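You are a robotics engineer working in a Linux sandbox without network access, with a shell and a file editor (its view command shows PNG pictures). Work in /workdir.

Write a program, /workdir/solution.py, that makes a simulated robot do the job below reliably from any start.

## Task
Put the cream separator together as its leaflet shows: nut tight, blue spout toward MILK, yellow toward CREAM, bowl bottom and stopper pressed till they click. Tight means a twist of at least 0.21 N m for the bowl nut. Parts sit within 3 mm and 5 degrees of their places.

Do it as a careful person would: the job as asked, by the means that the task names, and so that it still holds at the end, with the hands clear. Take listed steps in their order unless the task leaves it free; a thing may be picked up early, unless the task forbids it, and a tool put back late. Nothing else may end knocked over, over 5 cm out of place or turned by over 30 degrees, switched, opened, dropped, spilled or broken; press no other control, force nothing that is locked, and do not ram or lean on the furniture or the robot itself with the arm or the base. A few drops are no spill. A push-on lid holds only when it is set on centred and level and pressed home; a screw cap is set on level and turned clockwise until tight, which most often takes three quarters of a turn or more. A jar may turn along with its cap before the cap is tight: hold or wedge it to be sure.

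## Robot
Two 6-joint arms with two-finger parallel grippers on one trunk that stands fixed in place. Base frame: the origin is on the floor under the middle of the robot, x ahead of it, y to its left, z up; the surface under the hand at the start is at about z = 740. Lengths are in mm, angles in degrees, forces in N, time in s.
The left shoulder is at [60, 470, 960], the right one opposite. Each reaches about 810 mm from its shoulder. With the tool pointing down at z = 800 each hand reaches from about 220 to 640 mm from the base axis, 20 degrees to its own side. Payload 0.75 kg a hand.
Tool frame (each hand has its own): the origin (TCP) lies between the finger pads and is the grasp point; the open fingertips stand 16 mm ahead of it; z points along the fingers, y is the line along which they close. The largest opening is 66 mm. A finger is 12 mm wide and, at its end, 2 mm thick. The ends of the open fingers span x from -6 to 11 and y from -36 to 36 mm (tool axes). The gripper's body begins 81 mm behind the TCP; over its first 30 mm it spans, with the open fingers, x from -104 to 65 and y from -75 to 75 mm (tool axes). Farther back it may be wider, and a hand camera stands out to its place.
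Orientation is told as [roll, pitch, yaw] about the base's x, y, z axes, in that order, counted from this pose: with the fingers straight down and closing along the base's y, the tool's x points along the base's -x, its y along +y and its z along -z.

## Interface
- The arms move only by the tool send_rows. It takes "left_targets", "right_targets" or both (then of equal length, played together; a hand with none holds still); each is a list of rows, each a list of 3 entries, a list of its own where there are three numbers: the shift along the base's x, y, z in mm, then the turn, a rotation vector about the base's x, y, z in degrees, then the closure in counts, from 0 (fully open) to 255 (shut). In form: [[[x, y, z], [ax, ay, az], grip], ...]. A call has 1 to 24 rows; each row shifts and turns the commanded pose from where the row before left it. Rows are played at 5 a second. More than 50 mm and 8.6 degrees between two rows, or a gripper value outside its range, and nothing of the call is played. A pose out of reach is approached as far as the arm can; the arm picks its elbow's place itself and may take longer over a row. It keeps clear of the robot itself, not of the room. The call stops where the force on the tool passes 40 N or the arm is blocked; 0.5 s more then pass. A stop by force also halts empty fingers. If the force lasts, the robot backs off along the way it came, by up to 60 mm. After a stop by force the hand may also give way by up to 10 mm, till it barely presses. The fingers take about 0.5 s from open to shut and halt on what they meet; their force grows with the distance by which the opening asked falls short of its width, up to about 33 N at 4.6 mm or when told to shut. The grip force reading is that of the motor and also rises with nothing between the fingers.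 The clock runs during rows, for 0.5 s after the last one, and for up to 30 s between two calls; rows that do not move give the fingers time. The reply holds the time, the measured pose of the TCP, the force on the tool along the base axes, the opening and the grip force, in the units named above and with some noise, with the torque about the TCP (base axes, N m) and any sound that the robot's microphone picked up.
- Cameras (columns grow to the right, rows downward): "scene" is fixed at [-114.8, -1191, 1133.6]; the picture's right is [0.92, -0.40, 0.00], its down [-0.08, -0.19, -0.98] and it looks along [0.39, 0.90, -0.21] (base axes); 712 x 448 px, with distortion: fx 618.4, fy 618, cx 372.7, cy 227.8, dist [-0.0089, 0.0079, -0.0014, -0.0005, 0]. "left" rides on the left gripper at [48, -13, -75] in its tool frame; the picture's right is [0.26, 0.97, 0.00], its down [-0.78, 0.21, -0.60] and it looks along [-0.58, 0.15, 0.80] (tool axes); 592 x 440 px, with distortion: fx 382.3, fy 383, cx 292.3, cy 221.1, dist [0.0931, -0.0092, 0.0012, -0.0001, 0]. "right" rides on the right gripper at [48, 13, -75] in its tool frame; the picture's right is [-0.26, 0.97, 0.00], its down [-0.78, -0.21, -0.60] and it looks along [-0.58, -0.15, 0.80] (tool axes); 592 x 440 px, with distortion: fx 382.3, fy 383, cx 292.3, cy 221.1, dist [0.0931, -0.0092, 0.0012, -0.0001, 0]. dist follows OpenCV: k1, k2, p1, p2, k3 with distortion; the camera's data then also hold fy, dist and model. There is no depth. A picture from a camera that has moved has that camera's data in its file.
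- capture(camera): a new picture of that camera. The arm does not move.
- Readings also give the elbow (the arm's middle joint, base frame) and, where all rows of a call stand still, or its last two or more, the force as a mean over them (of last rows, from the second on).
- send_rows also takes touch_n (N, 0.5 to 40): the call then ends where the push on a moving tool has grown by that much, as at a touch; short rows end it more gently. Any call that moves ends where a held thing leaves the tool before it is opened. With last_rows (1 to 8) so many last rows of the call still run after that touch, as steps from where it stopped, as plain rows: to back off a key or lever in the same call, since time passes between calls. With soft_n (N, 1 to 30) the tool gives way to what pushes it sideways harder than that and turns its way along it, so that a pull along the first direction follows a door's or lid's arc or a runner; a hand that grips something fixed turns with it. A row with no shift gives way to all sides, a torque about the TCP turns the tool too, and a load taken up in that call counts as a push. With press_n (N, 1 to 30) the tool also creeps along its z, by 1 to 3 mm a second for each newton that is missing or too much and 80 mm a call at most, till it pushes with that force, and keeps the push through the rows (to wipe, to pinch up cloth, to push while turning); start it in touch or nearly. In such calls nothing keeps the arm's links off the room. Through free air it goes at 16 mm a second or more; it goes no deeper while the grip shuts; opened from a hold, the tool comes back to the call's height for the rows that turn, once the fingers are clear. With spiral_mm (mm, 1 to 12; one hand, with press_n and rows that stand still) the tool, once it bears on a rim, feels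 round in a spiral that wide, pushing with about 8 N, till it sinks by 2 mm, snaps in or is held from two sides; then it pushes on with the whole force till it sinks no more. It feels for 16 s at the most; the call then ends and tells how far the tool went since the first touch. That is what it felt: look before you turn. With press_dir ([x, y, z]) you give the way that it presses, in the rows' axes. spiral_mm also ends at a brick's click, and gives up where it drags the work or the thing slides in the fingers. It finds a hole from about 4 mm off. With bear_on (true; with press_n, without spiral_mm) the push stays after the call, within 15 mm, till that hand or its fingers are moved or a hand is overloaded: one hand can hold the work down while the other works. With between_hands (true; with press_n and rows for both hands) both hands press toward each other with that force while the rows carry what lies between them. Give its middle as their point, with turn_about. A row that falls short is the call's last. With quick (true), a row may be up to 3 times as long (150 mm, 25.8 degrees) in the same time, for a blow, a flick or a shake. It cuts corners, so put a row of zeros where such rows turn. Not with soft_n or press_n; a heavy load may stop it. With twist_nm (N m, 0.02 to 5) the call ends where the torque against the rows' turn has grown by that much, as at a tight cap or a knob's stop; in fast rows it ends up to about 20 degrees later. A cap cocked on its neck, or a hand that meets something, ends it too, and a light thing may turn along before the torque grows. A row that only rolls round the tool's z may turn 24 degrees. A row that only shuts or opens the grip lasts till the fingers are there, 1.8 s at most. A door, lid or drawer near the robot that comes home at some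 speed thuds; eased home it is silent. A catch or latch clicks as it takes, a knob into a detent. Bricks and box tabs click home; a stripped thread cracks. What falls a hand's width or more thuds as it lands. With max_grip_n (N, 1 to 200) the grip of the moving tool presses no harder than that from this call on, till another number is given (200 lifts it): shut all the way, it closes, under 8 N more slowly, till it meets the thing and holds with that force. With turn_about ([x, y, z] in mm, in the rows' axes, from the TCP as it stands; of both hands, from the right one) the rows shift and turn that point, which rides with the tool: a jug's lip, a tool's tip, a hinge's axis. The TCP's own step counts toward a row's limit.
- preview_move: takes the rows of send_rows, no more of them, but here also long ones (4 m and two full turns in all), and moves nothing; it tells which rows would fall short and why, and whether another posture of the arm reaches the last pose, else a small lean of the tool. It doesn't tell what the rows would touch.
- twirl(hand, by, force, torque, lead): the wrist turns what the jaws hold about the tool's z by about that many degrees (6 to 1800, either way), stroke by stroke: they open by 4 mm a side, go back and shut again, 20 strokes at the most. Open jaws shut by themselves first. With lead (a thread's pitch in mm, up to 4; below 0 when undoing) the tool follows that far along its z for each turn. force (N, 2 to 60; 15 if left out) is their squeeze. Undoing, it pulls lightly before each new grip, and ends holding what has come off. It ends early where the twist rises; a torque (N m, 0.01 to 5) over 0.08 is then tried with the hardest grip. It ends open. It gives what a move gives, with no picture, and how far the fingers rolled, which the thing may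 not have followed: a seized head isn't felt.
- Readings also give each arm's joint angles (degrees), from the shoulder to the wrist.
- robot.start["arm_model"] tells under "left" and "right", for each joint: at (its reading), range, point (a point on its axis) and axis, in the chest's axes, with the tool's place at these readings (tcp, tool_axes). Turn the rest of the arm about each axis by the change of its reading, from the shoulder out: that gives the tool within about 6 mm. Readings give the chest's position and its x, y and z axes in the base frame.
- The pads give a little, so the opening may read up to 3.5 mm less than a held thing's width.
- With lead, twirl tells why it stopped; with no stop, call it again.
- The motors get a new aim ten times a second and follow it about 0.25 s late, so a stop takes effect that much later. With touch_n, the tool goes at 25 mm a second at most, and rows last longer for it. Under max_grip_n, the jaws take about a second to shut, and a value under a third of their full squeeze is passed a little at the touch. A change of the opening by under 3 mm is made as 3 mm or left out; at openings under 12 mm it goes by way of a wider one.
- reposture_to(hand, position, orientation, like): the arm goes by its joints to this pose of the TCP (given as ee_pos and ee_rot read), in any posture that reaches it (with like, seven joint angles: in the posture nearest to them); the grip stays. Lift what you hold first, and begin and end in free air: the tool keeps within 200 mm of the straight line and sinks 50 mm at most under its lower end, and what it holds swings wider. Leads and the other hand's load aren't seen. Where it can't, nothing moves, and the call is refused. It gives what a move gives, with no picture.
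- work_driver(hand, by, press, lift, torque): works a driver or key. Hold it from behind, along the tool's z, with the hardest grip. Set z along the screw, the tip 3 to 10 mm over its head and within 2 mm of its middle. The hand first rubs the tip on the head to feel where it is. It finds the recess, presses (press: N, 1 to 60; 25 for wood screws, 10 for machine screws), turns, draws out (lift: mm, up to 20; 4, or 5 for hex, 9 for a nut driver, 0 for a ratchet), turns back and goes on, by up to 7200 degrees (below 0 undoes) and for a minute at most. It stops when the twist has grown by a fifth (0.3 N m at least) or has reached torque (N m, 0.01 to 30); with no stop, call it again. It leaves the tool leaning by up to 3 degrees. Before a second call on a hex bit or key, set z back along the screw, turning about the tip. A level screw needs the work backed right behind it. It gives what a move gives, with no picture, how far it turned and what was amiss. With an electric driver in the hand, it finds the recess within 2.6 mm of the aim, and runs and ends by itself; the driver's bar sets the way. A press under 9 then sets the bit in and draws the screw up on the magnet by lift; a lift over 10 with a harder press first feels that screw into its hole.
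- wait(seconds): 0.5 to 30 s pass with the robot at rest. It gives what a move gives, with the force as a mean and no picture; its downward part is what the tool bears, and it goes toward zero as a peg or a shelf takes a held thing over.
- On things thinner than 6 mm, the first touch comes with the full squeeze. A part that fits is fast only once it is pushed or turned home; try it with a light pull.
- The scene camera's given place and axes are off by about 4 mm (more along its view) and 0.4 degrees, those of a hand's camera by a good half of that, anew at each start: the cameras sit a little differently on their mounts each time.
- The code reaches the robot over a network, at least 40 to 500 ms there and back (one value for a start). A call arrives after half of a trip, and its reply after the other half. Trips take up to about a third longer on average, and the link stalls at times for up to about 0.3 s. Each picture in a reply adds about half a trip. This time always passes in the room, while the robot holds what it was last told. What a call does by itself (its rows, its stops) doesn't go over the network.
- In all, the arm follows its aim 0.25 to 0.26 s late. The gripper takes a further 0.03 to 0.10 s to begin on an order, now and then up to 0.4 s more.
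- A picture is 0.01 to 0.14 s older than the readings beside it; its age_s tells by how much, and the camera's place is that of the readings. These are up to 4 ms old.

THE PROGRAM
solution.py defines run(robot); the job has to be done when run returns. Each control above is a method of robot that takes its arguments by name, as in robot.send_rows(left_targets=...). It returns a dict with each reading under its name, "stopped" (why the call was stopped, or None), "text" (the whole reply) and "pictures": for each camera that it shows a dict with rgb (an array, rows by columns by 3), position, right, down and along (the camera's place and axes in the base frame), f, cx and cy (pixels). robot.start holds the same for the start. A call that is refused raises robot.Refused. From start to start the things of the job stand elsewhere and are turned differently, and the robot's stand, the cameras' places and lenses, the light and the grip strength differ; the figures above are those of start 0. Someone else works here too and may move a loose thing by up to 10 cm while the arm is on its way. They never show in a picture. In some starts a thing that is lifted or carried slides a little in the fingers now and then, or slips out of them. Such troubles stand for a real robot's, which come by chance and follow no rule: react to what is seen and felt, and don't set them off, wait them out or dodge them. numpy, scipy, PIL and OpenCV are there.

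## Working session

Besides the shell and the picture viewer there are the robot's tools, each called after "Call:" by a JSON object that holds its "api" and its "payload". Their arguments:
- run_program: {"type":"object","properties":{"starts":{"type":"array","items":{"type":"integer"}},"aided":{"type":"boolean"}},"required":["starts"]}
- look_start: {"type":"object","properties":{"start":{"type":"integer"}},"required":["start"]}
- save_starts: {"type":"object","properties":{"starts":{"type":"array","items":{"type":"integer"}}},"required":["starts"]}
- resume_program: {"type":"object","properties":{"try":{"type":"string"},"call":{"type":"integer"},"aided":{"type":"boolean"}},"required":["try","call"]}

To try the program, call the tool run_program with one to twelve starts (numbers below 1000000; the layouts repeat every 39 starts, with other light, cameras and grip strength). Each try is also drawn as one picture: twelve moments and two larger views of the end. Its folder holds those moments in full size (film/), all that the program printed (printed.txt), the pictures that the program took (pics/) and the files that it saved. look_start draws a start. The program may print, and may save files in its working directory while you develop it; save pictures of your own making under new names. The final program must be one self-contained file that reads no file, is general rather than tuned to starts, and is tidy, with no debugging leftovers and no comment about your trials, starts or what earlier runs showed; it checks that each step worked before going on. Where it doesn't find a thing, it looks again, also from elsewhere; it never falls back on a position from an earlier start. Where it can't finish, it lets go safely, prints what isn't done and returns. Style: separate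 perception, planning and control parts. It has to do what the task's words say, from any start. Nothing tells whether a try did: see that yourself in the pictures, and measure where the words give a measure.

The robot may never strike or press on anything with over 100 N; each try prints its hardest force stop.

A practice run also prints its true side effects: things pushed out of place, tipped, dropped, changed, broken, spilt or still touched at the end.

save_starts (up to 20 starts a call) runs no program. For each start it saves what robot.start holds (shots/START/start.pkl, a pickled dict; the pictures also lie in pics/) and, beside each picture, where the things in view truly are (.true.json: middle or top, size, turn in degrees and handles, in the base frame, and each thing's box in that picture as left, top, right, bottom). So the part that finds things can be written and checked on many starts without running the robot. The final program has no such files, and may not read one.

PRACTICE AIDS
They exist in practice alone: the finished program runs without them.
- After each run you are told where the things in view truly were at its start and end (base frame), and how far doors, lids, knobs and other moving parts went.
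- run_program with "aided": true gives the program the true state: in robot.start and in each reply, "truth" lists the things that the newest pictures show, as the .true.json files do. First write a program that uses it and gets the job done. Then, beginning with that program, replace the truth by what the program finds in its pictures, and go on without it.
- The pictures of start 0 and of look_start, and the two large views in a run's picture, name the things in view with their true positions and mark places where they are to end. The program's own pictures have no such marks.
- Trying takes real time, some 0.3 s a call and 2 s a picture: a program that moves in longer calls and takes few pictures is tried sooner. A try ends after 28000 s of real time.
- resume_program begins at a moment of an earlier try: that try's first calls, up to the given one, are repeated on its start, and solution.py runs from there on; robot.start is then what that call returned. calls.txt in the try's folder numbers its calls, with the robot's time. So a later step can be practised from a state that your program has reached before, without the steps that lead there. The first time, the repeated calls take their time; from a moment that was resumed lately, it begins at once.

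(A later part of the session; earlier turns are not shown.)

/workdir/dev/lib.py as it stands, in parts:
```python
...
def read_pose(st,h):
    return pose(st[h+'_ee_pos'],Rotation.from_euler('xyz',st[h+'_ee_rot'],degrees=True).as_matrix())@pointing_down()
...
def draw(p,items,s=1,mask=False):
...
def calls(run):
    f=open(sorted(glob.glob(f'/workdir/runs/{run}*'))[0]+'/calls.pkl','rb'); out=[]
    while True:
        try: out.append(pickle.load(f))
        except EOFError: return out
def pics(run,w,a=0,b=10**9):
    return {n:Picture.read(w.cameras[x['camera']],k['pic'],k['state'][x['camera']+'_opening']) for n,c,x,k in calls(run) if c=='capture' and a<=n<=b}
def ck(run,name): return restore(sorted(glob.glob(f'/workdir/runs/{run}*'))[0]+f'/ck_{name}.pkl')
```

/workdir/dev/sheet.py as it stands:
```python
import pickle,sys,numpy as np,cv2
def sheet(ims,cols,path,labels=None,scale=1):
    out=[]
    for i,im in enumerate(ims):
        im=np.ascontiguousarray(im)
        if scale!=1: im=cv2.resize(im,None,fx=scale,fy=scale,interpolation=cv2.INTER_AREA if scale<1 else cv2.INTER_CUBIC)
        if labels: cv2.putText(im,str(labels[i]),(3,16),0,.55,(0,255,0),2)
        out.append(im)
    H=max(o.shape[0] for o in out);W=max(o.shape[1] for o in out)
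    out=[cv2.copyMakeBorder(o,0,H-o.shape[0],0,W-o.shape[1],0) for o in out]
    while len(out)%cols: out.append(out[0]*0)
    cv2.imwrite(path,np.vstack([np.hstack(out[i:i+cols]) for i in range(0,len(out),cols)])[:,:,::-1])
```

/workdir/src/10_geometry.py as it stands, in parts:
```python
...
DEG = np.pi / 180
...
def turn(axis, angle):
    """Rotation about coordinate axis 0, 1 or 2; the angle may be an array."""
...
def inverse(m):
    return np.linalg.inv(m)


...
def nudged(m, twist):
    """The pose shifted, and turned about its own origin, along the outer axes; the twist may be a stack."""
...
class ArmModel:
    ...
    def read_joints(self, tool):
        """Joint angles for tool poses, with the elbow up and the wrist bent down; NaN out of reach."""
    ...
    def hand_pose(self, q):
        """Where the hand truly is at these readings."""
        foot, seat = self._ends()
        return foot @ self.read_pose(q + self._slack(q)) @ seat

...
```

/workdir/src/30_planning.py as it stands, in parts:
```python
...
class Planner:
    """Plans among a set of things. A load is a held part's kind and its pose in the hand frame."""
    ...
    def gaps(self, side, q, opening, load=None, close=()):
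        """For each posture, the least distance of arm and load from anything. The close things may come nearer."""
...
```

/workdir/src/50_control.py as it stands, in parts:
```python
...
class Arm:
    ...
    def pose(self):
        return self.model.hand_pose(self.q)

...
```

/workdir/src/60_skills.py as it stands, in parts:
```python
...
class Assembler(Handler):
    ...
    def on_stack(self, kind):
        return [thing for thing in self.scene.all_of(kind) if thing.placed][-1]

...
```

View /workdir/pics/ns.png

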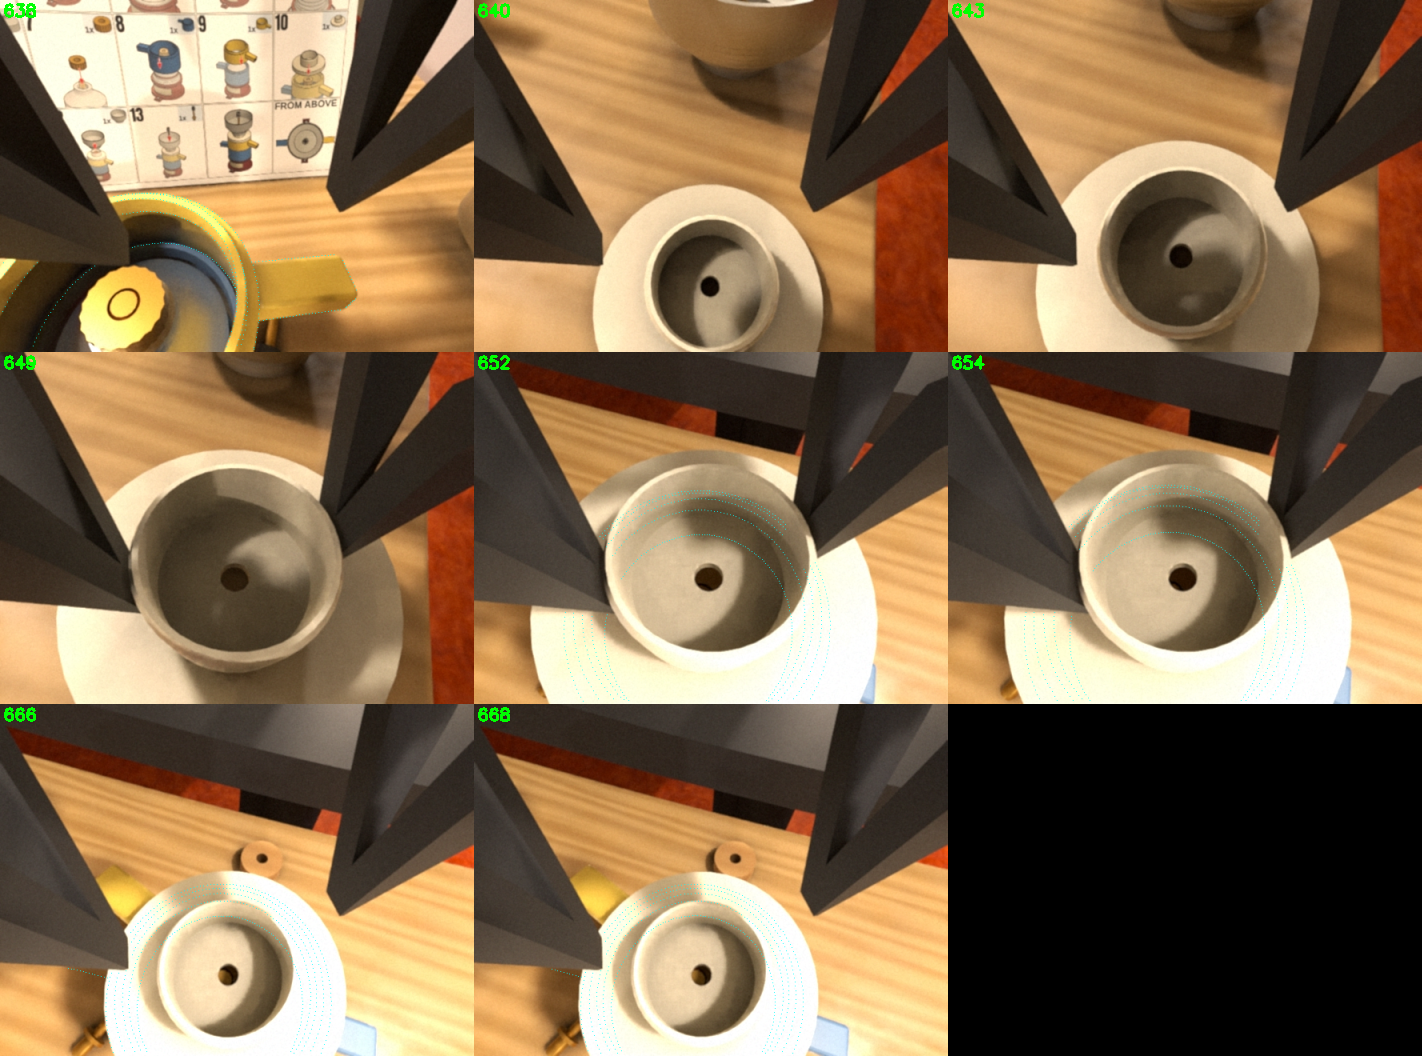

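```bash
cd /workdir/dev; export OMP_NUM_THREADS=1; cat > t52.py <<'E'
from lib import *
run=sys.argv[1]
w=ck(run,'step10'); 
t=w.on_stack('yellow')
arm=w.arms['right']; m=arm.model
pl=Planner(w.cameras,[t])
last=None
for n,c,a,k in calls(run):
    if n in (639,650,651):
        cur=read_pose(last,'right'); print(n, k['time_s']-last['time_s'], len(a['right_targets']))
        for s,r,g in a['right_targets']:
            cur=nudged(cur,np.r_[s,np.array(r)*DEG]); q=m.read_joints(cur); h=m.hand_pose(q)
            load=('chamber',inverse(pose(np.r_[h[:2,3],h[2,3]-21]))@h) if n>640 else None
            load=load and ('chamber',inverse(h)@pose(np.r_[h[:2,3],h[2,3]-21]))
            print(h[:3,3],h[:3,2],q/DEG,pl.gaps('right',q[None],66,load))
    if 'right_ee_pos' in k: last=k
E
python t52.py 033_start117; sed -n 636,652p ../runs/033_start117/calls.txt | cut -c1-200
```

```text
639 5.2999999999999545 17
[428.56 -60.94 957.93] [ 0.08 -0.02 -1.  ] [49.34 42.22 41.9  -4.19 94.56 44.12] [50.4]
[431.72 -78.01 951.73] [ 0.07 -0.02 -1.  ] [47.62 39.25 48.41 -3.42 91.51 40.58] [41.3]
[432.77 -96.17 944.88] [ 0.05 -0.02 -1.  ] [45.91 36.25 55.   -2.65 88.42 37.05] [37.47]
[ 431.73 -115.34  937.42] [ 0.03 -0.02 -1.  ] [44.2  33.24 61.63 -1.88 85.3  33.53] [42.66]
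[ 428.56 -135.37  929.41] [ 0.02 -0.02 -1.  ] [42.48 30.23 68.29 -1.12 82.15 30.02] [39.99]
[ 423.2  -156.08  920.88] [ 0.   -0.01 -1.  ] [40.77 27.22 74.98 -0.35 78.99 26.52] [38.34]
[ 415.65 -177.3   911.91] [-0.01 -0.01 -1.  ] [39.06 24.21 81.68  0.41 75.81 23.02] [48.66]
[ 409.55 -191.29  905.86] [-0.02 -0.   -1.  ] [37.95 22.26 86.04  0.91 73.74 20.75] [133.62]
[ 405.89 -198.87  902.53] [-0.03 -0.   -1.  ] [37.35 21.21 88.39  1.18 72.62 19.53] [134.53]
[ 398.36 -223.44  889.4 ] [-0.04 -0.02 -1.  ] [35.67 19.24 94.22  0.49 69.93 16.51] [133.75]
[ 387.84 -247.12  876.53] [-0.05 -0.04 -1.  ] [ 33.99  17.27 100.06   0.12  67.23  13.49] [132.79]
[ 375.05 -270.67  863.98] [-0.07 -0.05 -1.  ] [ 32.31  15.32 105.91  -0.25  64.51  10.47] [121.37]
[ 360.01 -293.9   851.82] [-0.08 -0.06 -0.99] [ 30.63  13.38 111.76  -0.62  61.78   7.47] [107.42]
[ 342.76 -316.61  840.14] [-0.1  -0.08 -0.99] [ 28.96  11.45 117.62  -0.99  59.03   4.48] [98.8]
[ 323.35 -338.64  829.  ] [-0.12 -0.09 -0.99] [ 27.29   9.55 123.49  -1.37  56.26   1.49] [87.66]
[ 309.62 -352.51  822.09] [-0.13 -0.09 -0.99] [ 26.2    8.32 127.31  -1.62  54.44  -0.44] [80.8]
[ 301.86 -359.8   818.48] [-0.14 -0.1  -0.99] [ 25.62   7.66 129.36  -1.76  53.46  -1.48] [76.99]
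650 8.200000000000045 24
[ 289.65 -360.4   785.42] [-0.18 -0.11 -0.98] [ 26.14  13.16 131.1   -0.93  48.74  -6.28] [24.42]
[ 292.41 -355.95  791.04] [-0.21 -0.12 -0.97] [ 26.88  13.83 128.66  -0.95  52.2  -10.87] [30.04]
[ 295.11 -351.37  797.07] [-0.23 -0.14 -0.96] [ 27.61  14.5  126.2   -0.96  55.66 -15.49] [36.07]
[ 297.59 -346.75  803.43] [-0.25 -0.15 -0.96] [ 28.34  15.17 123.76  -0.95  59.09 -20.15] [42.43]
[ 299.89 -342.04  810.22] [-0.27 -0.17 -0.95] [ 29.07  15.8  121.33  -0.93  62.51 -24.83] [49.22]
[ 301.26 -338.91  814.84] [-0.29 -0.18 -0.94] [ 29.55  16.2  119.75  -0.91  64.72 -27.89] [53.84]
[ 302.03 -337.37  817.38] [-0.29 -0.19 -0.94] [ 29.8   16.42 118.91  -0.95  65.91 -29.53] [56.38]
[ 317.47 -318.72  834.9 ] [-0.23 -0.16 -0.96] [ 31.43  14.61 115.96  -0.87  66.61 -33.38] [73.9]
[ 329.34 -301.09  847.95] [-0.19 -0.14 -0.97] [ 33.06  13.99 112.99  -0.84  67.27 -37.23] [86.95]
[ 339.78 -283.16  862.15] [-0.14 -0.12 -0.98] [ 34.68  13.38 110.03  -0.82  67.92 -41.09] [101.15]
[ 348.74 -265.04  877.45] [-0.1  -0.09 -0.99] [ 36.3   12.77 107.08  -0.81  68.54 -44.95] [116.12]
[ 356.18 -246.85  893.79] [-0.06 -0.06 -1.  ] [ 37.91  12.16 104.14  -0.79  69.15 -48.81] [124.52]
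[ 362.08 -228.73  911.11] [-0.02 -0.03 -1.  ] [ 39.53  11.56 101.21  -0.78  69.74 -52.68] [131.22]
[ 366.42 -210.79  929.34] [ 0.02  0.   -1.  ] [ 41.13  10.96  98.29  -0.77  70.32 -56.56] [136.42]
[ 369.2  -193.15  948.34] [ 0.06  0.04 -1.  ] [ 42.74  10.37  95.39  -0.76  70.88 -60.45] [139.2]
[ 370.17 -181.91  961.07] [ 0.08  0.06 -0.99] [ 43.78   9.99  93.5   -0.75  71.23 -62.98] [140.17]
[ 370.55 -176.07  968.06] [ 0.1   0.08 -0.99] [ 44.35   9.79  92.49  -0.8   71.42 -64.34] [68.86]
[ 378.23 -164.7   959.13] [ 0.09  0.06 -0.99] [ 45.04  13.27  89.29  -1.45  72.14 -69.81] [53.88]
[ 384.62 -152.83  960.17] [ 0.1   0.06 -0.99] [ 45.74  15.35  86.13  -1.85  72.86 -75.28] [51.3]
[ 390.54 -140.98  961.18] [ 0.11  0.06 -0.99] [ 46.43  17.36  82.99  -2.24  73.56 -80.77] [50.22]
[ 395.96 -129.17  961.83] [ 0.12  0.06 -0.99] [ 47.11  19.37  79.89  -2.61  74.23 -86.27] [43.62]
[ 400.89 -117.43  962.15] [ 0.13  0.06 -0.99] [ 47.79  21.36  76.83  -2.96  74.88 -91.77] [36.7]
[ 405.3  -105.78  962.14] [ 0.13  0.07 -0.99] [ 48.46  23.33  73.79  -3.29  75.51 -97.29] [32.46]
[409.2  -94.25 961.79] [ 0.14  0.07 -0.99] [  49.13   25.29   70.8    -3.61   76.11 -102.82] [31.84]
651 2.699999999999818 10
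[415.74 -83.7  958.15] [ 0.11  0.07 -0.99] [  48.79   29.03   65.2    -2.19   79.19 -109.46] [28.13]
[418.6  -72.54 957.14] [ 0.12  0.07 -0.99] [  49.53   31.11   61.95   -2.65   80.06 -114.87] [27.12]
[420.94 -61.58 955.83] [ 0.13  0.07 -0.99] [  50.26   33.18   58.75   -3.11   80.9  -120.29] [25.81]
[422.75 -50.83 954.21] [ 0.14  0.07 -0.99] [  50.99   35.22   55.59   -3.55   81.7  -125.72] [24.32]
[424.04 -40.32 952.29] [ 0.15  0.07 -0.99] [  51.71   37.23   52.5    -3.99   82.46 -131.15] [22.28]
[424.8  -30.09 950.09] [ 0.15  0.07 -0.99] [  52.43   39.21   49.48   -4.42   83.17 -136.58] [20.06]
[425.04 -20.16 947.6 ] [ 0.16  0.07 -0.98] [  53.15   41.15   46.55   -4.84   83.82 -142.02] [17.58]
[424.76 -10.55 944.85] [ 0.17  0.08 -0.98] [  53.86   43.03   43.74   -5.25   84.41 -147.46] [14.82]
[424.31  -4.49 942.92] [ 0.18  0.08 -0.98] [  54.32   44.22   41.98   -5.51   84.75 -150.99] [13.12]
[423.98  -1.3  941.83] [ 0.18  0.08 -0.98] [  54.57   44.84   41.06   -5.65   84.91 -152.89] [12.32]
636 1058.0 s send_rows
637 1059.8 s send_rows
638 1060.0 s capture
639 1065.1 s send_rows
640 1065.3 s capture
641 1067.3 s send_rows
642 1068.6 s send_rows
643 1068.8 s capture
644 1070.8 s send_rows
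645 1071.7 s send_rows
646 1072.6 s send_rows
647 1074.2 s send_rows
648 1075.7 s send_rows
649 1075.8 s capture
650 1083.9 s send_rows
651 1086.6 s send_rows
652 1086.8 s capture
```

```bash
cd /workdir/dev; export OMP_NUM_THREADS=1; cat > t51.py <<'E'
from lib import *
run=sys.argv[1]
w=ck(run,'step10'); 
P=pics(run,w,652,654)
t=w.on_stack('yellow')
ims=[draw(p,[(t.shape,t.pose,(255,0,0)),(t.shape,t.pose@turn(2,-25*DEG))],2)[100:600,0:600] for n,p in P.items()]
sheet(ims,2,'/workdir/pics/ns.png',[str(n) for n in P],1)
E
python t51.py 033_start117
```

```text
(no output)
```

View /workdir/pics/ns.png

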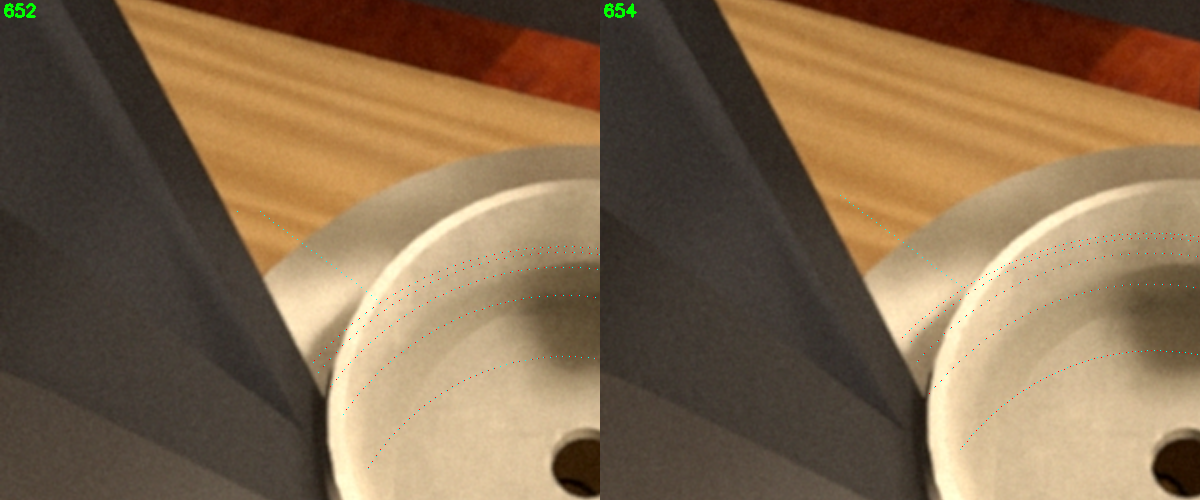

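```bash
cd /workdir; for s in 124 123; do echo == $s; awk '/==== stopper/{f=1} f' runs/033_start$s/notes.txt | grep -v " near " | cut -c1-230 | head -48; done; cat runs/033_start124/printed.txt | head -20
```

```text
== 124
[771] ==== stopper 
[771] plan direct=inf relay=4.12 side=None tilt=None
[771] move kind=stopper start=[459.27  48.   751.31] to=[448.76 218.1  751.31] side=left cost=3.77
[774] before grip there=True fresh=True s=0.58 share=0.96 off=[-0.26  1.09  1.41  0.64  0.31 -0.42] votes=0.00
[777] before grip there=True fresh=True s=0.58 share=0.99 off=[-0.32  0.66  0.79  0.56  0.27 -0.36] votes=0.00
[782] at grip miss=[-0.56  0.02 -0.8  -0.15  0.12 -0.06]
[783] closed miss=[-0.35  0.54 -0.83 -0.04  0.17  0.24] opening=6.50 width=8 f=[ 2.2 -1.6 -0.2]
[785] held scores=[0.62 0.54] moved=[-0.07  0.51  1.69  0.33  0.16  0.01]
[787] held scores=[0.72 0.69] moved=[-0.03  0.07 -0.12  0.28 -0.19  0.  ]
[790] in miss=[ 1.   -1.15  0.96 -0.28 -0.29  0.11] f=[ 0.4 -0.1  1.6]
[791] in miss=[ 1.18 -0.15  0.27  0.06 -0.38 -0.21] f=[ 2.3 -4.2  8.3]
[798] plan direct=0.35 relay=False side=left tilt=50.00
[800] before grip there=True fresh=True s=0.56 share=0.45 off=[ 0.37  0.58  1.13  0.05 -0.03  0.02] votes=0.00
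[803] before grip there=True fresh=True s=0.58 share=0.49 off=[ 1.81 -0.75 -0.53  0.17 -0.09  1.12] votes=0.00
[806] at grip miss=[ 0.85  0.5   0.44 -0.03 -0.09  0.25]
[807] closed miss=[ 0.66  0.39  0.04 -0.03 -0.09  0.25] opening=18.40 width=18.40 f=[1.  1.2 3.7]
[809] held scores=[0.69 0.66] moved=[-0.06 -0.26 -1.02  0.35 -0.24  0.01]
[811] held scores=[0.76 0.64] moved=[ 0.34 -0.54 -0.06 -0.15 -0.06  0.  ]
[812] down z=274.00 miss=[-0.16  0.35 -2.88  0.21  0.04  0.15] f=[ 4.4 -6.4  2.1]
[813] down z=248.00 miss=[ 0.87  1.32 -2.53 -0.01  0.03  0.3 ] f=[ 3.8 -6.1  1.4]
[814] down z=226.00 miss=[-1.11 -0.75 -2.89  0.1   0.02 -0.05] f=[ 3.6 -6.3  0.5]
[815] held scores=[0.82 0.79] moved=[-0.11  0.17  0.03  0.04  0.03  0.  ]
[818] entry miss=[-0.69  0.42 -1.06 -0.03  0.18  0.14] f=[ 2.  -3.2 -1.4]
[819] in miss=[ 0.44 -0.73  0.07 -0.19 -0.22 -0.26] f=[ 3.5 -4.9 -0.2]
[820] in miss=[ 1.23 -0.11  0.64 -0.15 -0.28 -0.04] f=[-0.5 -1.4  0.1]
[827] seated off=[-1.12 -0.79  1.41 -0.59  0.25 -0.01]
[835] poked z=293.41 miss=[ 0.08  0.02  0.33  0.11 -0.22  0.01] f=[4.5 4.5 2.9]
[836] push F=8 z=292.40 f=[ 0.6  0.3 11.1]
[837] reply heard=snap
[837] push F=14 z=291.69 f=[ 4.1  5.1 16.5]
[838] reply stopped=stopped in row 1 (right hand): the force on the tool passed its limit at 40 N (the readings are from after the stop); the commanded pose is now the measured one
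[838] TROUBLE why=the right arm: stopped in row 1 (right hand): the force on the tool passed its limit at 40 N (the readings are from after the stop); the commanded pose is now the measured one
[845] seated off=[-0.32  3.64  3.06  0.26 -0.43 -0.01]
[846] seated off=[-0.38  3.61  3.36  0.27 -0.47 -0.01]
[851] poked z=293.71 miss=[ 0.58  0.56 -1.33  0.11 -0.22  0.21] f=[4.4 4.2 1.9]
[852] push F=8 z=291.28 f=[0.5 0.8 8.2]
[853] push F=14 z=291.29 f=[ 5.4  4.5 18.2]
[854] push F=19 z=291.29 f=[ 5.4  6.6 23.5]
[855] push F=23 z=291.30 f=[ 7.   6.7 26. ]
[856] push F=27 z=291.19 f=[ 6.7  7.4 30. ]
[857] push F=31 z=291.20 f=[ 7.4  8.6 36. ]
[861] TROUBLE why=the part doesn't click
[863] seated off=[-0.87  3.44  5.15  0.19 -0.36 -0.  ]
[864] seated off=[-0.8   3.49  4.87  0.21 -0.38 -0.  ]
[871] poked z=293.27 miss=[-0.42  0.06 -3.28 -0.    0.08  0.22] f=[5.1 5.5 1.5]
[872] push F=8 z=291.37 f=[ 1.5  2.3 14. ]
[873] push F=14 z=291.40 f=[ 2.6  3.9 20.5]
[874] push F=19 z=291.42 f=[ 5.7  5.3 25.3]
== 123
[680] ==== stopper 
[680] plan direct=3.94 relay=4.18 side=right tilt=45.00
[683] before grip there=True fresh=True s=0.66 share=0.43 off=[-0.36 -0.87  1.19  0.16  0.05  0.41] votes=0.00
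[686] before grip there=True fresh=True s=0.69 share=0.47 off=[-0.15 -0.31  0.41 -0.12 -0.05  0.15] votes=0.00
[695] at grip miss=[ 1.24 -1.87  0.61  0.02  0.18 -0.15]
[696] reply stopped=stopped in row 1 (right hand): the force on the tool passed its limit at 46 N (the readings are from after the stop); the commanded pose is now the measured one
[696] TROUBLE why=the right arm: stopped in row 1 (right hand): the force on the tool passed its limit at 46 N (the readings are from after the stop); the commanded pose is now the measured one
[699] held scores=[0.61 0.5 ] moved=[ 0.2   1.41  1.79  0.03  0.01 -0.01]
[701] held scores=[0.67 0.64] moved=[-0.14  0.   -1.19 -0.39 -0.47 -0.  ]
[704] in miss=[ 2.78  0.4   0.52  0.27 -0.34 -0.43] f=[ 1.5 -1.7  6.7]
[711] plan direct=0.40 relay=False side=right tilt=45.00
[713] before grip there=True fresh=True s=0.58 share=0.44 off=[ 0.31  0.2   0.72  0.21  0.25 -0.09] votes=0.00
[716] before grip there=True fresh=True s=0.56 share=0.48 off=[-0.02  0.18  0.44  0.14  0.17 -0.05] votes=0.00
[720] at grip miss=[ 0.05 -0.43 -0.04  0.03 -0.13 -0.11]
[721] closed miss=[-0.92  0.1  -0.37  0.21 -0.36 -0.09] opening=18.60 width=18.40 f=[2.6 0.6 0.2]
[723] held scores=[0.66 0.63] moved=[-0.81  1.02  0.13  0.08  0.1   0.01]
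[726] held scores=[0.79 0.76] moved=[-0.05  0.34  0.12  0.49  0.01 -0.  ]
[727] down z=274.00 miss=[-0.74  2.11  2.29  0.32  0.05  0.06] f=[0.3 0.6 1.3]
[728] down z=248.00 miss=[ 1.01 -0.02  1.2   0.23 -0.28  0.19] f=[ 1.  -0.3  1.1]
[729] down z=226.00 miss=[ 0.13 -2.23 -0.46 -0.38  0.13 -0.02] f=[ 0.7 -0.2  1.5]
[730] held scores=[0.67 0.64] moved=[-0.1  -0.42  0.01 -0.32 -0.03  0.  ]
[733] entry miss=[ 0.54  0.48  0.81  0.24 -0.29 -0.12] f=[ 1.   0.9 -1.1]
[734] in miss=[ 0.66 -0.33  1.49  0.35 -0.08  0.1 ] f=[-0.2 -0.5  1.9]
[735] in miss=[ 1.65 -1.17 -0.42 -0.11 -0.19 -0.03] f=[1.3 0.9 1.1]
[736] in miss=[ 0.87 -1.34 -0.92 -0.28 -0.2  -0.17] f=[ 0.5 -0.3  1.6]
[743] seated off=[-1.16 -1.17  1.66  0.22 -0.8   0.  ]
[748] poked z=292.40 miss=[-0.3   0.16 -0.23  0.24 -0.26  0.2 ] f=[5.1 4.  3. ]
[749] push F=8 z=292.12 f=[-2.9 -1.2  7.5]
[750] push F=14 z=291.92 f=[ 0.3  0.9 16.3]
[751] push F=19 z=291.83 f=[ 0.4  1.3 18.9]
[752] reply heard=snap
[752] push F=23 z=290.72 f=[ 4.6  2.8 26.1]
[757] seated off=[-2.29 -1.99  4.29  0.33 -0.45  0.  ]
float: the part stands askew in its seat
stopper: the right arm: stopped in row 1 (right hand): the force on the tool passed its limit at 40 N (the readings are from after the stop); the commanded pose is now the measured one
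stopper: the part doesn't click
stopper: the part doesn't click
stopper: the part doesn't click
stopper: the part doesn't click
stopper: the part doesn't click
stopper: the part doesn't click
gave up on the stopper
Not done: stopper
```

```bash
cd /workdir; grep -n "TROUBLE\|move kind\|room kind\|====\|gone\|heard" runs/033_start142/notes.txt | cut -c1-230 | head -70
```

```text
31:[58] ==== bowl bottom 
32:[58] room kind=hood now=5.59 then=5.59
33:[58] room kind=nut now=5.39 then=5.39
34:[58] room kind=float now=2.37 then=2.37
35:[58] move kind=float start=[ 615.27 -169.48  739.99] to=[ 550.06 -484.19  740.  ] side=right cost=2.39
61:[107] reply heard=snap
67:[115] ==== rubber ring 
68:[115] room kind=hood now=5.61 then=5.61
69:[115] room kind=nut now=5.42 then=5.42
92:[152] ==== first steel disc 
93:[152] room kind=hood now=5.62 then=5.62
94:[152] room kind=nut now=5.42 then=5.42
116:[182] ==== second steel disc 
117:[182] room kind=hood now=5.61 then=5.61
118:[182] room kind=nut now=5.42 then=5.42
120:[182] move kind=disc start=[507.91 116.18 739.98] to=[340.06 -34.19 740.  ] side=left cost=0.80
149:[242] ==== third steel disc 
150:[242] room kind=hood now=5.62 then=5.62
151:[242] room kind=nut now=5.42 then=5.42
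153:[242] move kind=disc start=[483.45 224.12 740.01] to=[340.06 -34.19 740.  ] side=left cost=0.68
155:[248] gone kind=disc s=0.03 share=0.88
157:[248] TROUBLE why=the part isn't where it was
158:[254] room kind=hood now=5.62 then=5.62
159:[254] room kind=nut now=5.42 then=5.42
161:[254] move kind=disc start=[572.11 207.44 740.  ] to=[340.06 -34.19 740.  ] side=left cost=0.84
167:[264] TROUBLE why=the left arm: stopped in row 4 (left hand): the held thing left the tool; the commanded pose is now the measured one
177:[276] room kind=hood now=5.62 then=5.62
178:[276] room kind=nut now=5.42 then=5.42
179:[276] room kind=stopper now=7.33 then=7.33
183:[279] move kind=disc start=[568.69 203.76 740.  ] to=[340.06 -34.19 740.  ] side=left cost=0.83
190:[296] TROUBLE why=the left arm: stopped in row 12 (left hand): the held thing left the tool; the commanded pose is now the measured one
200:[308] room kind=hood now=5.62 then=5.62
201:[308] room kind=nut now=5.41 then=5.41
202:[308] room kind=stopper now=7.63 then=7.63
226:[340] ==== brass disc 
227:[340] room kind=hood now=5.62 then=5.62
228:[340] room kind=nut now=5.41 then=5.41
229:[340] room kind=stopper now=7.62 then=7.62
231:[340] move kind=disc start=[661.15 146.12 739.92] to=[340.06 -34.19 740.  ] side=left cost=5.23
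258:[400] ==== bowl hood 
259:[400] room kind=nut now=5.41 then=inf
260:[400] move kind=nut start=[632.91 -95.8  739.98] to=[400.06 -34.19 740.  ] side=right cost=5.80
269:[425] room kind=stopper now=7.51 then=7.51
289:[461] ==== bowl nut 
290:[461] room kind=stopper now=7.49 then=7.49
396:[646] ==== blue spout 
397:[646] room kind=stopper now=7.51 then=inf
398:[646] move kind=stopper start=[538.46 -91.18 749.14] to=[507.07  96.15 749.14] side=right cost=8.30
404:[657] TROUBLE why=the right arm: stopped in row 4 (right hand): the held thing left the tool; the commanded pose is now the measured one
430:[695] ==== yellow spout 
436:[706] TROUBLE why=the right arm: stopped in row 1 (right hand): the force on the tool passed its limit at 40 N (the readings are from after the stop); the commanded pose is now the measured one
463:[750] ==== float chamber 
481:[778] ==== float 
482:[778] room kind=stopper now=inf then=inf
501:[805] ==== milk can 
502:[805] room kind=stopper now=inf then=inf
520:[837] ==== stopper 
522:[837] TROUBLE why=no arm can bring the part to its place
524:[838] TROUBLE why=no arm can bring the part to its place
526:[839] TROUBLE why=no arm can bring the part to its place
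528:[840] TROUBLE why=no arm can bring the part to its place
530:[841] TROUBLE why=no arm can bring the part to its place
532:[842] TROUBLE why=no arm can bring the part to its place
534:[843] TROUBLE why=no arm can bring the part to its place
```

```bash
cd /workdir; sed -n 396,440p runs/033_start142/notes.txt | grep -v " near " | cut -c1-200; cd dev; cat > t53.py <<'E'
from lib import *
run,ckn,side,a,b=sys.argv[1:6]
w=ck(run,ckn); m=w.arms[side].model
for n,c,x,k in calls(run):
    if int(a)<=n<=int(b) and c=='send_rows':
        q=m.read_joints(read_pose(k,side)); h=m.hand_pose(q); R=x[side+'_targets']
        print(n,len(R),'sum',np.sum([r[0] for r in R],0),np.sum([r[1] for r in R],0),R[-1][2],'->',h[:3,3],h[:3,2],'f',k[side+'_ft_force'],k[side+'_opening'],round(k['time_s'],1),k.get('heard') or '',(k['stopped'] or '')[:70])
E
python t53.py 033_start124 step13 right 832 841; echo;  python t53.py 033_start123 step13 right 687 697; echo; python t53.py 033_start142 step9 right 700 707; echo;  python t53.py 033_start142 step8 right 650 658
```

```text
[646] ==== blue spout 
[646] room kind=stopper now=7.51 then=inf
[646] move kind=stopper start=[538.46 -91.18 749.14] to=[507.07  96.15 749.14] side=right cost=8.30
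[648] before grip there=True fresh=True s=0.59 share=0.55 off=[ 0.12 -0.52  0.23 -0.27 -0.03  0.08] votes=0.00
[651] before grip there=True fresh=True s=0.63 share=0.66 off=[ 0.14 -0.64  0.32 -0.29 -0.02  0.21] votes=0.00
[655] at grip miss=[ 0.46 -0.33 -0.54  0.35 -0.14  0.03]
[656] closed miss=[ 1.3  -0.51  1.97  0.35 -0.01 -0.24] opening=18.60 width=18.40 f=[3.1 0.3 0.5]
[657] reply stopped=stopped in row 4 (right hand): the held thing left the tool; the commanded pose is now the measured one
[657] TROUBLE why=the right arm: stopped in row 4 (right hand): the held thing left the tool; the commanded pose is now the measured one
[663] plan direct=0.75 relay=False side=right tilt=5.00
[665] before grip there=True fresh=True s=0.74 share=0.46 off=[-0.12  0.13  0.24  0.18  0.06 -0.  ] votes=2.78
[668] before grip there=True fresh=True s=0.70 share=0.26 off=[ 0.16  0.2  -0.01  0.22  0.04 -0.  ] votes=3.33
[671] at grip miss=[-0.04 -0.71 -0.05 -0.25 -0.24  0.06]
[672] closed miss=[-0.37 -1.13 -0.75 -0.33 -0.14 -0.13] opening=3.40 width=3.80 f=[-0.4 -0.8  6.2]
[674] held scores=[0.78 0.75] moved=[-0.76  0.94  1.46  2.12  0.16 -0.01]
[674] held nozzle off=[-0.76  0.94  1.46  2.13  0.14  1.25]
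[677] held scores=[0.67 0.64] moved=[ 0.16 -0.5   0.47 -0.42  0.04  0.  ]
[677] held nozzle off=[ 0.16 -0.5   0.47 -0.42  0.04  0.25]
[678] down z=168.00 miss=[ 0.18  0.94 -1.68 -0.27 -0.09  0.35] f=[5.5 6.4 1.1]
[679] down z=141.00 miss=[ 0.48  1.11  1.14  0.44 -0.13  0.02] f=[ 5.1  4.4 -0.5]
[680] down z=119.00 miss=[ 1.48  0.67 -0.89  0.14 -0.21  0.11] f=[ 0.7  1.  -0.9]
[681] down z=97.00 miss=[ 0.24 -0.28  0.39  0.04 -0.2   0.2 ] f=[ 0.6 -0.1 -0.4]
[682] down z=75.00 miss=[-0.02  0.13 -0.91  0.17 -0.19 -0.1 ] f=[ 0.9  0.6 -0.1]
[683] held scores=[0.44 0.4 ] moved=[ 0.18 -0.09 -0.02 -0.03 -0.08 -0.  ]
[683] held nozzle off=[ 0.18 -0.09 -0.02 -0.03 -0.08  0.25]
[685] entry miss=[ 0.44 -0.78 -0.85 -0.15  0.04  0.24] f=[ 2.9  2.5 -1.9]
[686] in miss=[ 1.7  -0.34  1.87  0.04 -0.36  0.18] f=[ 0.2  0.8 -0.3]
[687] in miss=[-0.24 -0.88 -0.99 -0.03 -0.26 -0.41] f=[ 1.9  1.3 -0.3]
[688] in miss=[-0.75 -0.98 -1.07  0.07  0.24  0.08] f=[-3.1 -2.8 -1.5]
[695] seated off=[-0.01 -0.49  0.06 -0.09 -0.08  0.75]
[695] misfit share=0.16 off=[-0.01 -0.49  0.06 -0.09 -0.08  0.75]
[695] checkpoint step9 call=695 t=1596.52
[695] ==== yellow spout 
[695] plan direct=0.06 relay=False side=right tilt=0.00
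[699] before grip there=True fresh=True s=0.72 share=0.48 off=[-0.03 -0.11  0.03  0.2  -0.18  0.  ] votes=5.75
[702] before grip there=True fresh=True s=0.72 share=0.26 off=[ 0.13 -0.06  0.27  0.26 -0.02  0.  ] votes=6.09
[705] at grip miss=[-0.26 -0.99 -0.19  0.04 -0.11 -0.02]
[706] reply stopped=stopped in row 1 (right hand): the force on the tool passed its limit at 40 N (the readings are from after the stop); the commanded pose is now the measured one
[706] TROUBLE why=the right arm: stopped in row 1 (right hand): the force on the tool passed its limit at 40 N (the readings are from after the stop); the commanded pose is now the measured one
[709] held scores=[0.48 0.76] moved=[-0.31  1.82  3.21  3.28 -0.65 -0.05]
[709] held nozzle off=[-0.31  1.82  3.21  3.3  -0.7   1.93]
[711] held scores=[0.71 0.68] moved=[-0.02  0.15  0.18  0.11 -0.01 -0.  ]
[711] held nozzle off=[-0.02  0.15  0.18  0.11 -0.01  0.  ]
832 1 sum [-0.48  0.28 -6.87] [ 0.27 -0.06  0.07] 255 -> [ 425.42  -96.4  1038.61] [ 0.13  0.12 -0.98] f [4.7, 4.6, 2.2] 0.0 1174.9  
833 1 sum [  2.07  -0.11 -15.33] [-1.83  1.21 -0.1 ] 255 -> [ 426.07  -97.55 1035.73] [ 0.13  0.11 -0.99] f [-1.6, -2.7, -1.0] 0.0 1175.8  
834 1 sum [-1.75 -0.32 13.45] [ 1.5  -1.09  0.07] 255 -> [ 426.1   -97.09 1035.96] [ 0.13  0.11 -0.98] f [5.7, 5.1, 2.0] 0.0 1176.6  
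835 3 sum [ 0.15  0.14 -5.16] [ 0.06 -0.07  0.02] 255 -> [ 425.86  -96.9  1033.42] [ 0.14  0.11 -0.98] f [4.5, 4.5, 2.9] 0.0 1177.8  
836 1 sum [ -0.     0.17 -20.32] [-2.3   1.94  0.03] 255 -> [ 426.09  -97.32 1033.11] [ 0.14  0.11 -0.98] f [0.6, 0.3, 11.1] 0.0 1178.7  
837 1 sum [-0.38 -1.05 -8.9 ] [-1.02  0.85  0.01] 255 -> [ 425.68  -97.55 1032.4 ] [ 0.14  0.11 -0.98] f [4.1, 5.1, 16.5] 0.0 1179.5 snap 
838 1 sum [ 1.12  1.54 26.09] [ 2.74 -2.77 -0.06] 255 -> [ 425.48  -97.65 1032.3 ] [ 0.14  0.11 -0.98] f [-1.3, -1.2, -0.8] 0.0 1180.5  stopped in row 1 (right hand): the force on the tool passed its limit 
839 1 sum [0. 0. 0.] [0. 0. 0.] 255 -> [ 425.58  -97.65 1032.5 ] [ 0.14  0.11 -0.98] f [-0.9, -1.6, -0.9] 0.0 1181.4  
840 1 sum [0. 0. 0.] [0. 0. 0.] 139 -> [ 425.58  -97.65 1032.6 ] [ 0.14  0.11 -0.98] f [-1.2, -1.8, -2.2] 30.0 1182.4  
841 1 sum [-1.01 -1.01 10.86] [ 0.18 -0.17 -0.04] 139 -> [ 424.68  -98.93 1041.98] [ 0.14  0.11 -0.98] f [-3.3, -2.8, -3.6] 30.0 1183.3  

687 1 sum [-2.67  9.18 -8.79] [0.13 0.06 0.13] 124 -> [ 313.95 -182.22  754.19] [-0.12  0.71 -0.69] f [-0.7, -0.7, 2.7] 33.8 1142.1  
688 1 sum [-2.13  6.48 -3.74] [0.52 0.18 0.22] 124 -> [ 311.57 -175.75  750.43] [-0.13  0.71 -0.69] f [-1.3, -0.2, 2.1] 33.8 1143.2  
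689 1 sum [ 0.76  2.96 -4.39] [-0.29 -0.23 -0.2 ] 124 -> [ 312.5  -174.2   747.99] [-0.13  0.72 -0.69] f [-3.5, -5.4, 6.9] 34.2 1144.2  
690 1 sum [-0.42  1.12 -0.96] [-0.11 -0.11  0.1 ] 124 -> [ 312.91 -174.08  747.9 ] [-0.13  0.72 -0.69] f [-5.9, -10.2, 14.9] 34.6 1145.3  
691 1 sum [-0.61  1.12 -0.32] [-0.01 -0.2   0.16] 124 -> [ 313.01 -173.68  747.8 ] [-0.13  0.72 -0.69] f [-6.2, -12.0, 16.4] 35.0 1146.4  
692 1 sum [-6.2  -1.99 -2.36] [-0.41  0.55  0.16] 124 -> [ 312.87 -173.76  747.71] [-0.12  0.72 -0.68] f [-3.2, -12.6, 18.3] 34.6 1147.4  
693 1 sum [3.93 3.35 1.47] [ 0.3  -0.77  0.21] 124 -> [ 313.13 -173.73  747.82] [-0.12  0.72 -0.68] f [-6.1, -15.0, 19.4] 35.0 1148.5  
694 1 sum [-0.78  0.94 -0.3 ] [-0.12 -0.25  0.68] 124 -> [ 313.03 -173.73  747.82] [-0.12  0.72 -0.68] f [-6.6, -14.0, 21.9] 35.0 1149.5  
695 1 sum [-0.84  0.88 -0.34] [-0.13  0.1   0.21] 124 -> [ 312.8  -173.69  747.79] [-0.13  0.72 -0.69] f [-5.8, -13.8, 19.9] 34.6 1150.5  
696 1 sum [0. 0. 0.] [0. 0. 0.] 255 -> [ 311.08 -171.54  746.67] [-0.13  0.72 -0.69] f [0.8, 1.9, 2.2] 18.6 1151.7  stopped in row 1 (right hand): the force on the tool passed its limit 
697 1 sum [0. 0. 0.] [0. 0. 0.] 255 -> [ 311.38 -172.44  747.27] [-0.13  0.72 -0.69] f [0.7, 0.3, 1.7] 18.6 1153.2  

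700 1 sum [0. 0. 0.] [0. 0. 0.] 170 -> [ 507.62 -339.12  847.59] [-0.01 -0.01 -1.  ] f [1.5, -0.3, 0.1] 22.0 1161.4  
701 3 sum [ -0.83  -1.23 -49.4 ] [-0.23  0.91  0.07] 170 -> [ 506.81 -341.02  810.11] [-0.01  0.   -1.  ] f [0.4, -0.1, 0.9] 22.0 1162.7  
703 1 sum [ -0.71   0.96 -11.21] [-0.34 -0.28  0.51] 170 -> [ 506.32 -340.69  799.03] [-0.01 -0.01 -1.  ] f [0.9, 0.8, 1.7] 22.0 1164.8  
704 1 sum [ 0.06 -0.59 -6.66] [ 0.37 -0.1  -0.47] 170 -> [ 506.5  -339.64  791.85] [ 0.  0. -1.] f [0.4, 0.2, 0.5] 22.0 1165.8  
705 1 sum [-0.43 -0.94 -4.8 ] [-0.03  0.09 -0.11] 170 -> [ 505.5  -341.63  786.86] [ 0.  0. -1.] f [0.9, 0.6, 0.3] 22.0 1166.8  
706 1 sum [0. 0. 0.] [0. 0. 0.] 255 -> [ 504.87 -342.07  786.75] [-0. -0. -1.] f [-1.4, -0.9, 0.5] 3.4 1167.9  stopped in row 1 (right hand): the force on the tool passed its limit 
707 1 sum [0. 0. 0.] [0. 0. 0.] 255 -> [ 504.84 -342.08  786.75] [-0. -0. -1.] f [-2.4, -0.8, -0.6] 3.4 1168.9  

650 3 sum [ -7.88  24.45 -26.5 ] [-0.04  0.02  0.07] 143 -> [ 553.32 -186.16  770.54] [-0.18  0.62 -0.76] f [-0.3, 0.1, 1.1] 29.1 1085.7  
652 1 sum [-2.9   8.25 -7.85] [-0.06  0.01  0.08] 143 -> [ 547.32 -177.02  759.59] [-0.19  0.61 -0.77] f [-3.4, -0.4, 1.5] 29.1 1087.4  
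653 1 sum [ 0.01  3.71 -3.73] [ 0.24 -0.31 -0.15] 143 -> [ 549.2  -174.1   757.17] [-0.18  0.62 -0.76] f [-1.2, 0.1, 0.8] 29.1 1088.3  
654 1 sum [3.35 5.05 1.44] [ 0.39 -0.82  0.06] 143 -> [ 549.96 -169.26  755.99] [-0.18  0.62 -0.76] f [-5.4, -1.4, 1.2] 29.1 1089.3  
655 1 sum [ 1.59 -1.74 11.48] [ 0.29 -0.76 -0.24] 143 -> [ 548.23 -170.83  753.5 ] [-0.18  0.62 -0.76] f [6.0, 2.2, -2.8] 29.1 1090.3  
656 1 sum [0. 0. 0.] [0. 0. 0.] 255 -> [ 549.08 -171.01  756.01] [-0.18  0.63 -0.76] f [3.1, 0.3, 0.5] 18.6 1091.4  
657 4 sum [  0.83 -10.59  24.88] [-0.14  0.33  0.12] 255 -> [ 550.14 -177.83  780.6 ] [-0.18  0.63 -0.76] f [0.3, 0.5, 0.0] 0.0 1093.7  stopped in row 4 (right hand): the held thing left the tool; the comma
658 1 sum [0. 0. 0.] [0. 0. 0.] 255 -> [ 550.13 -177.83  780.5 ] [-0.18  0.63 -0.76] f [0.5, 0.9, 0.3] 0.0 1094.7  
```

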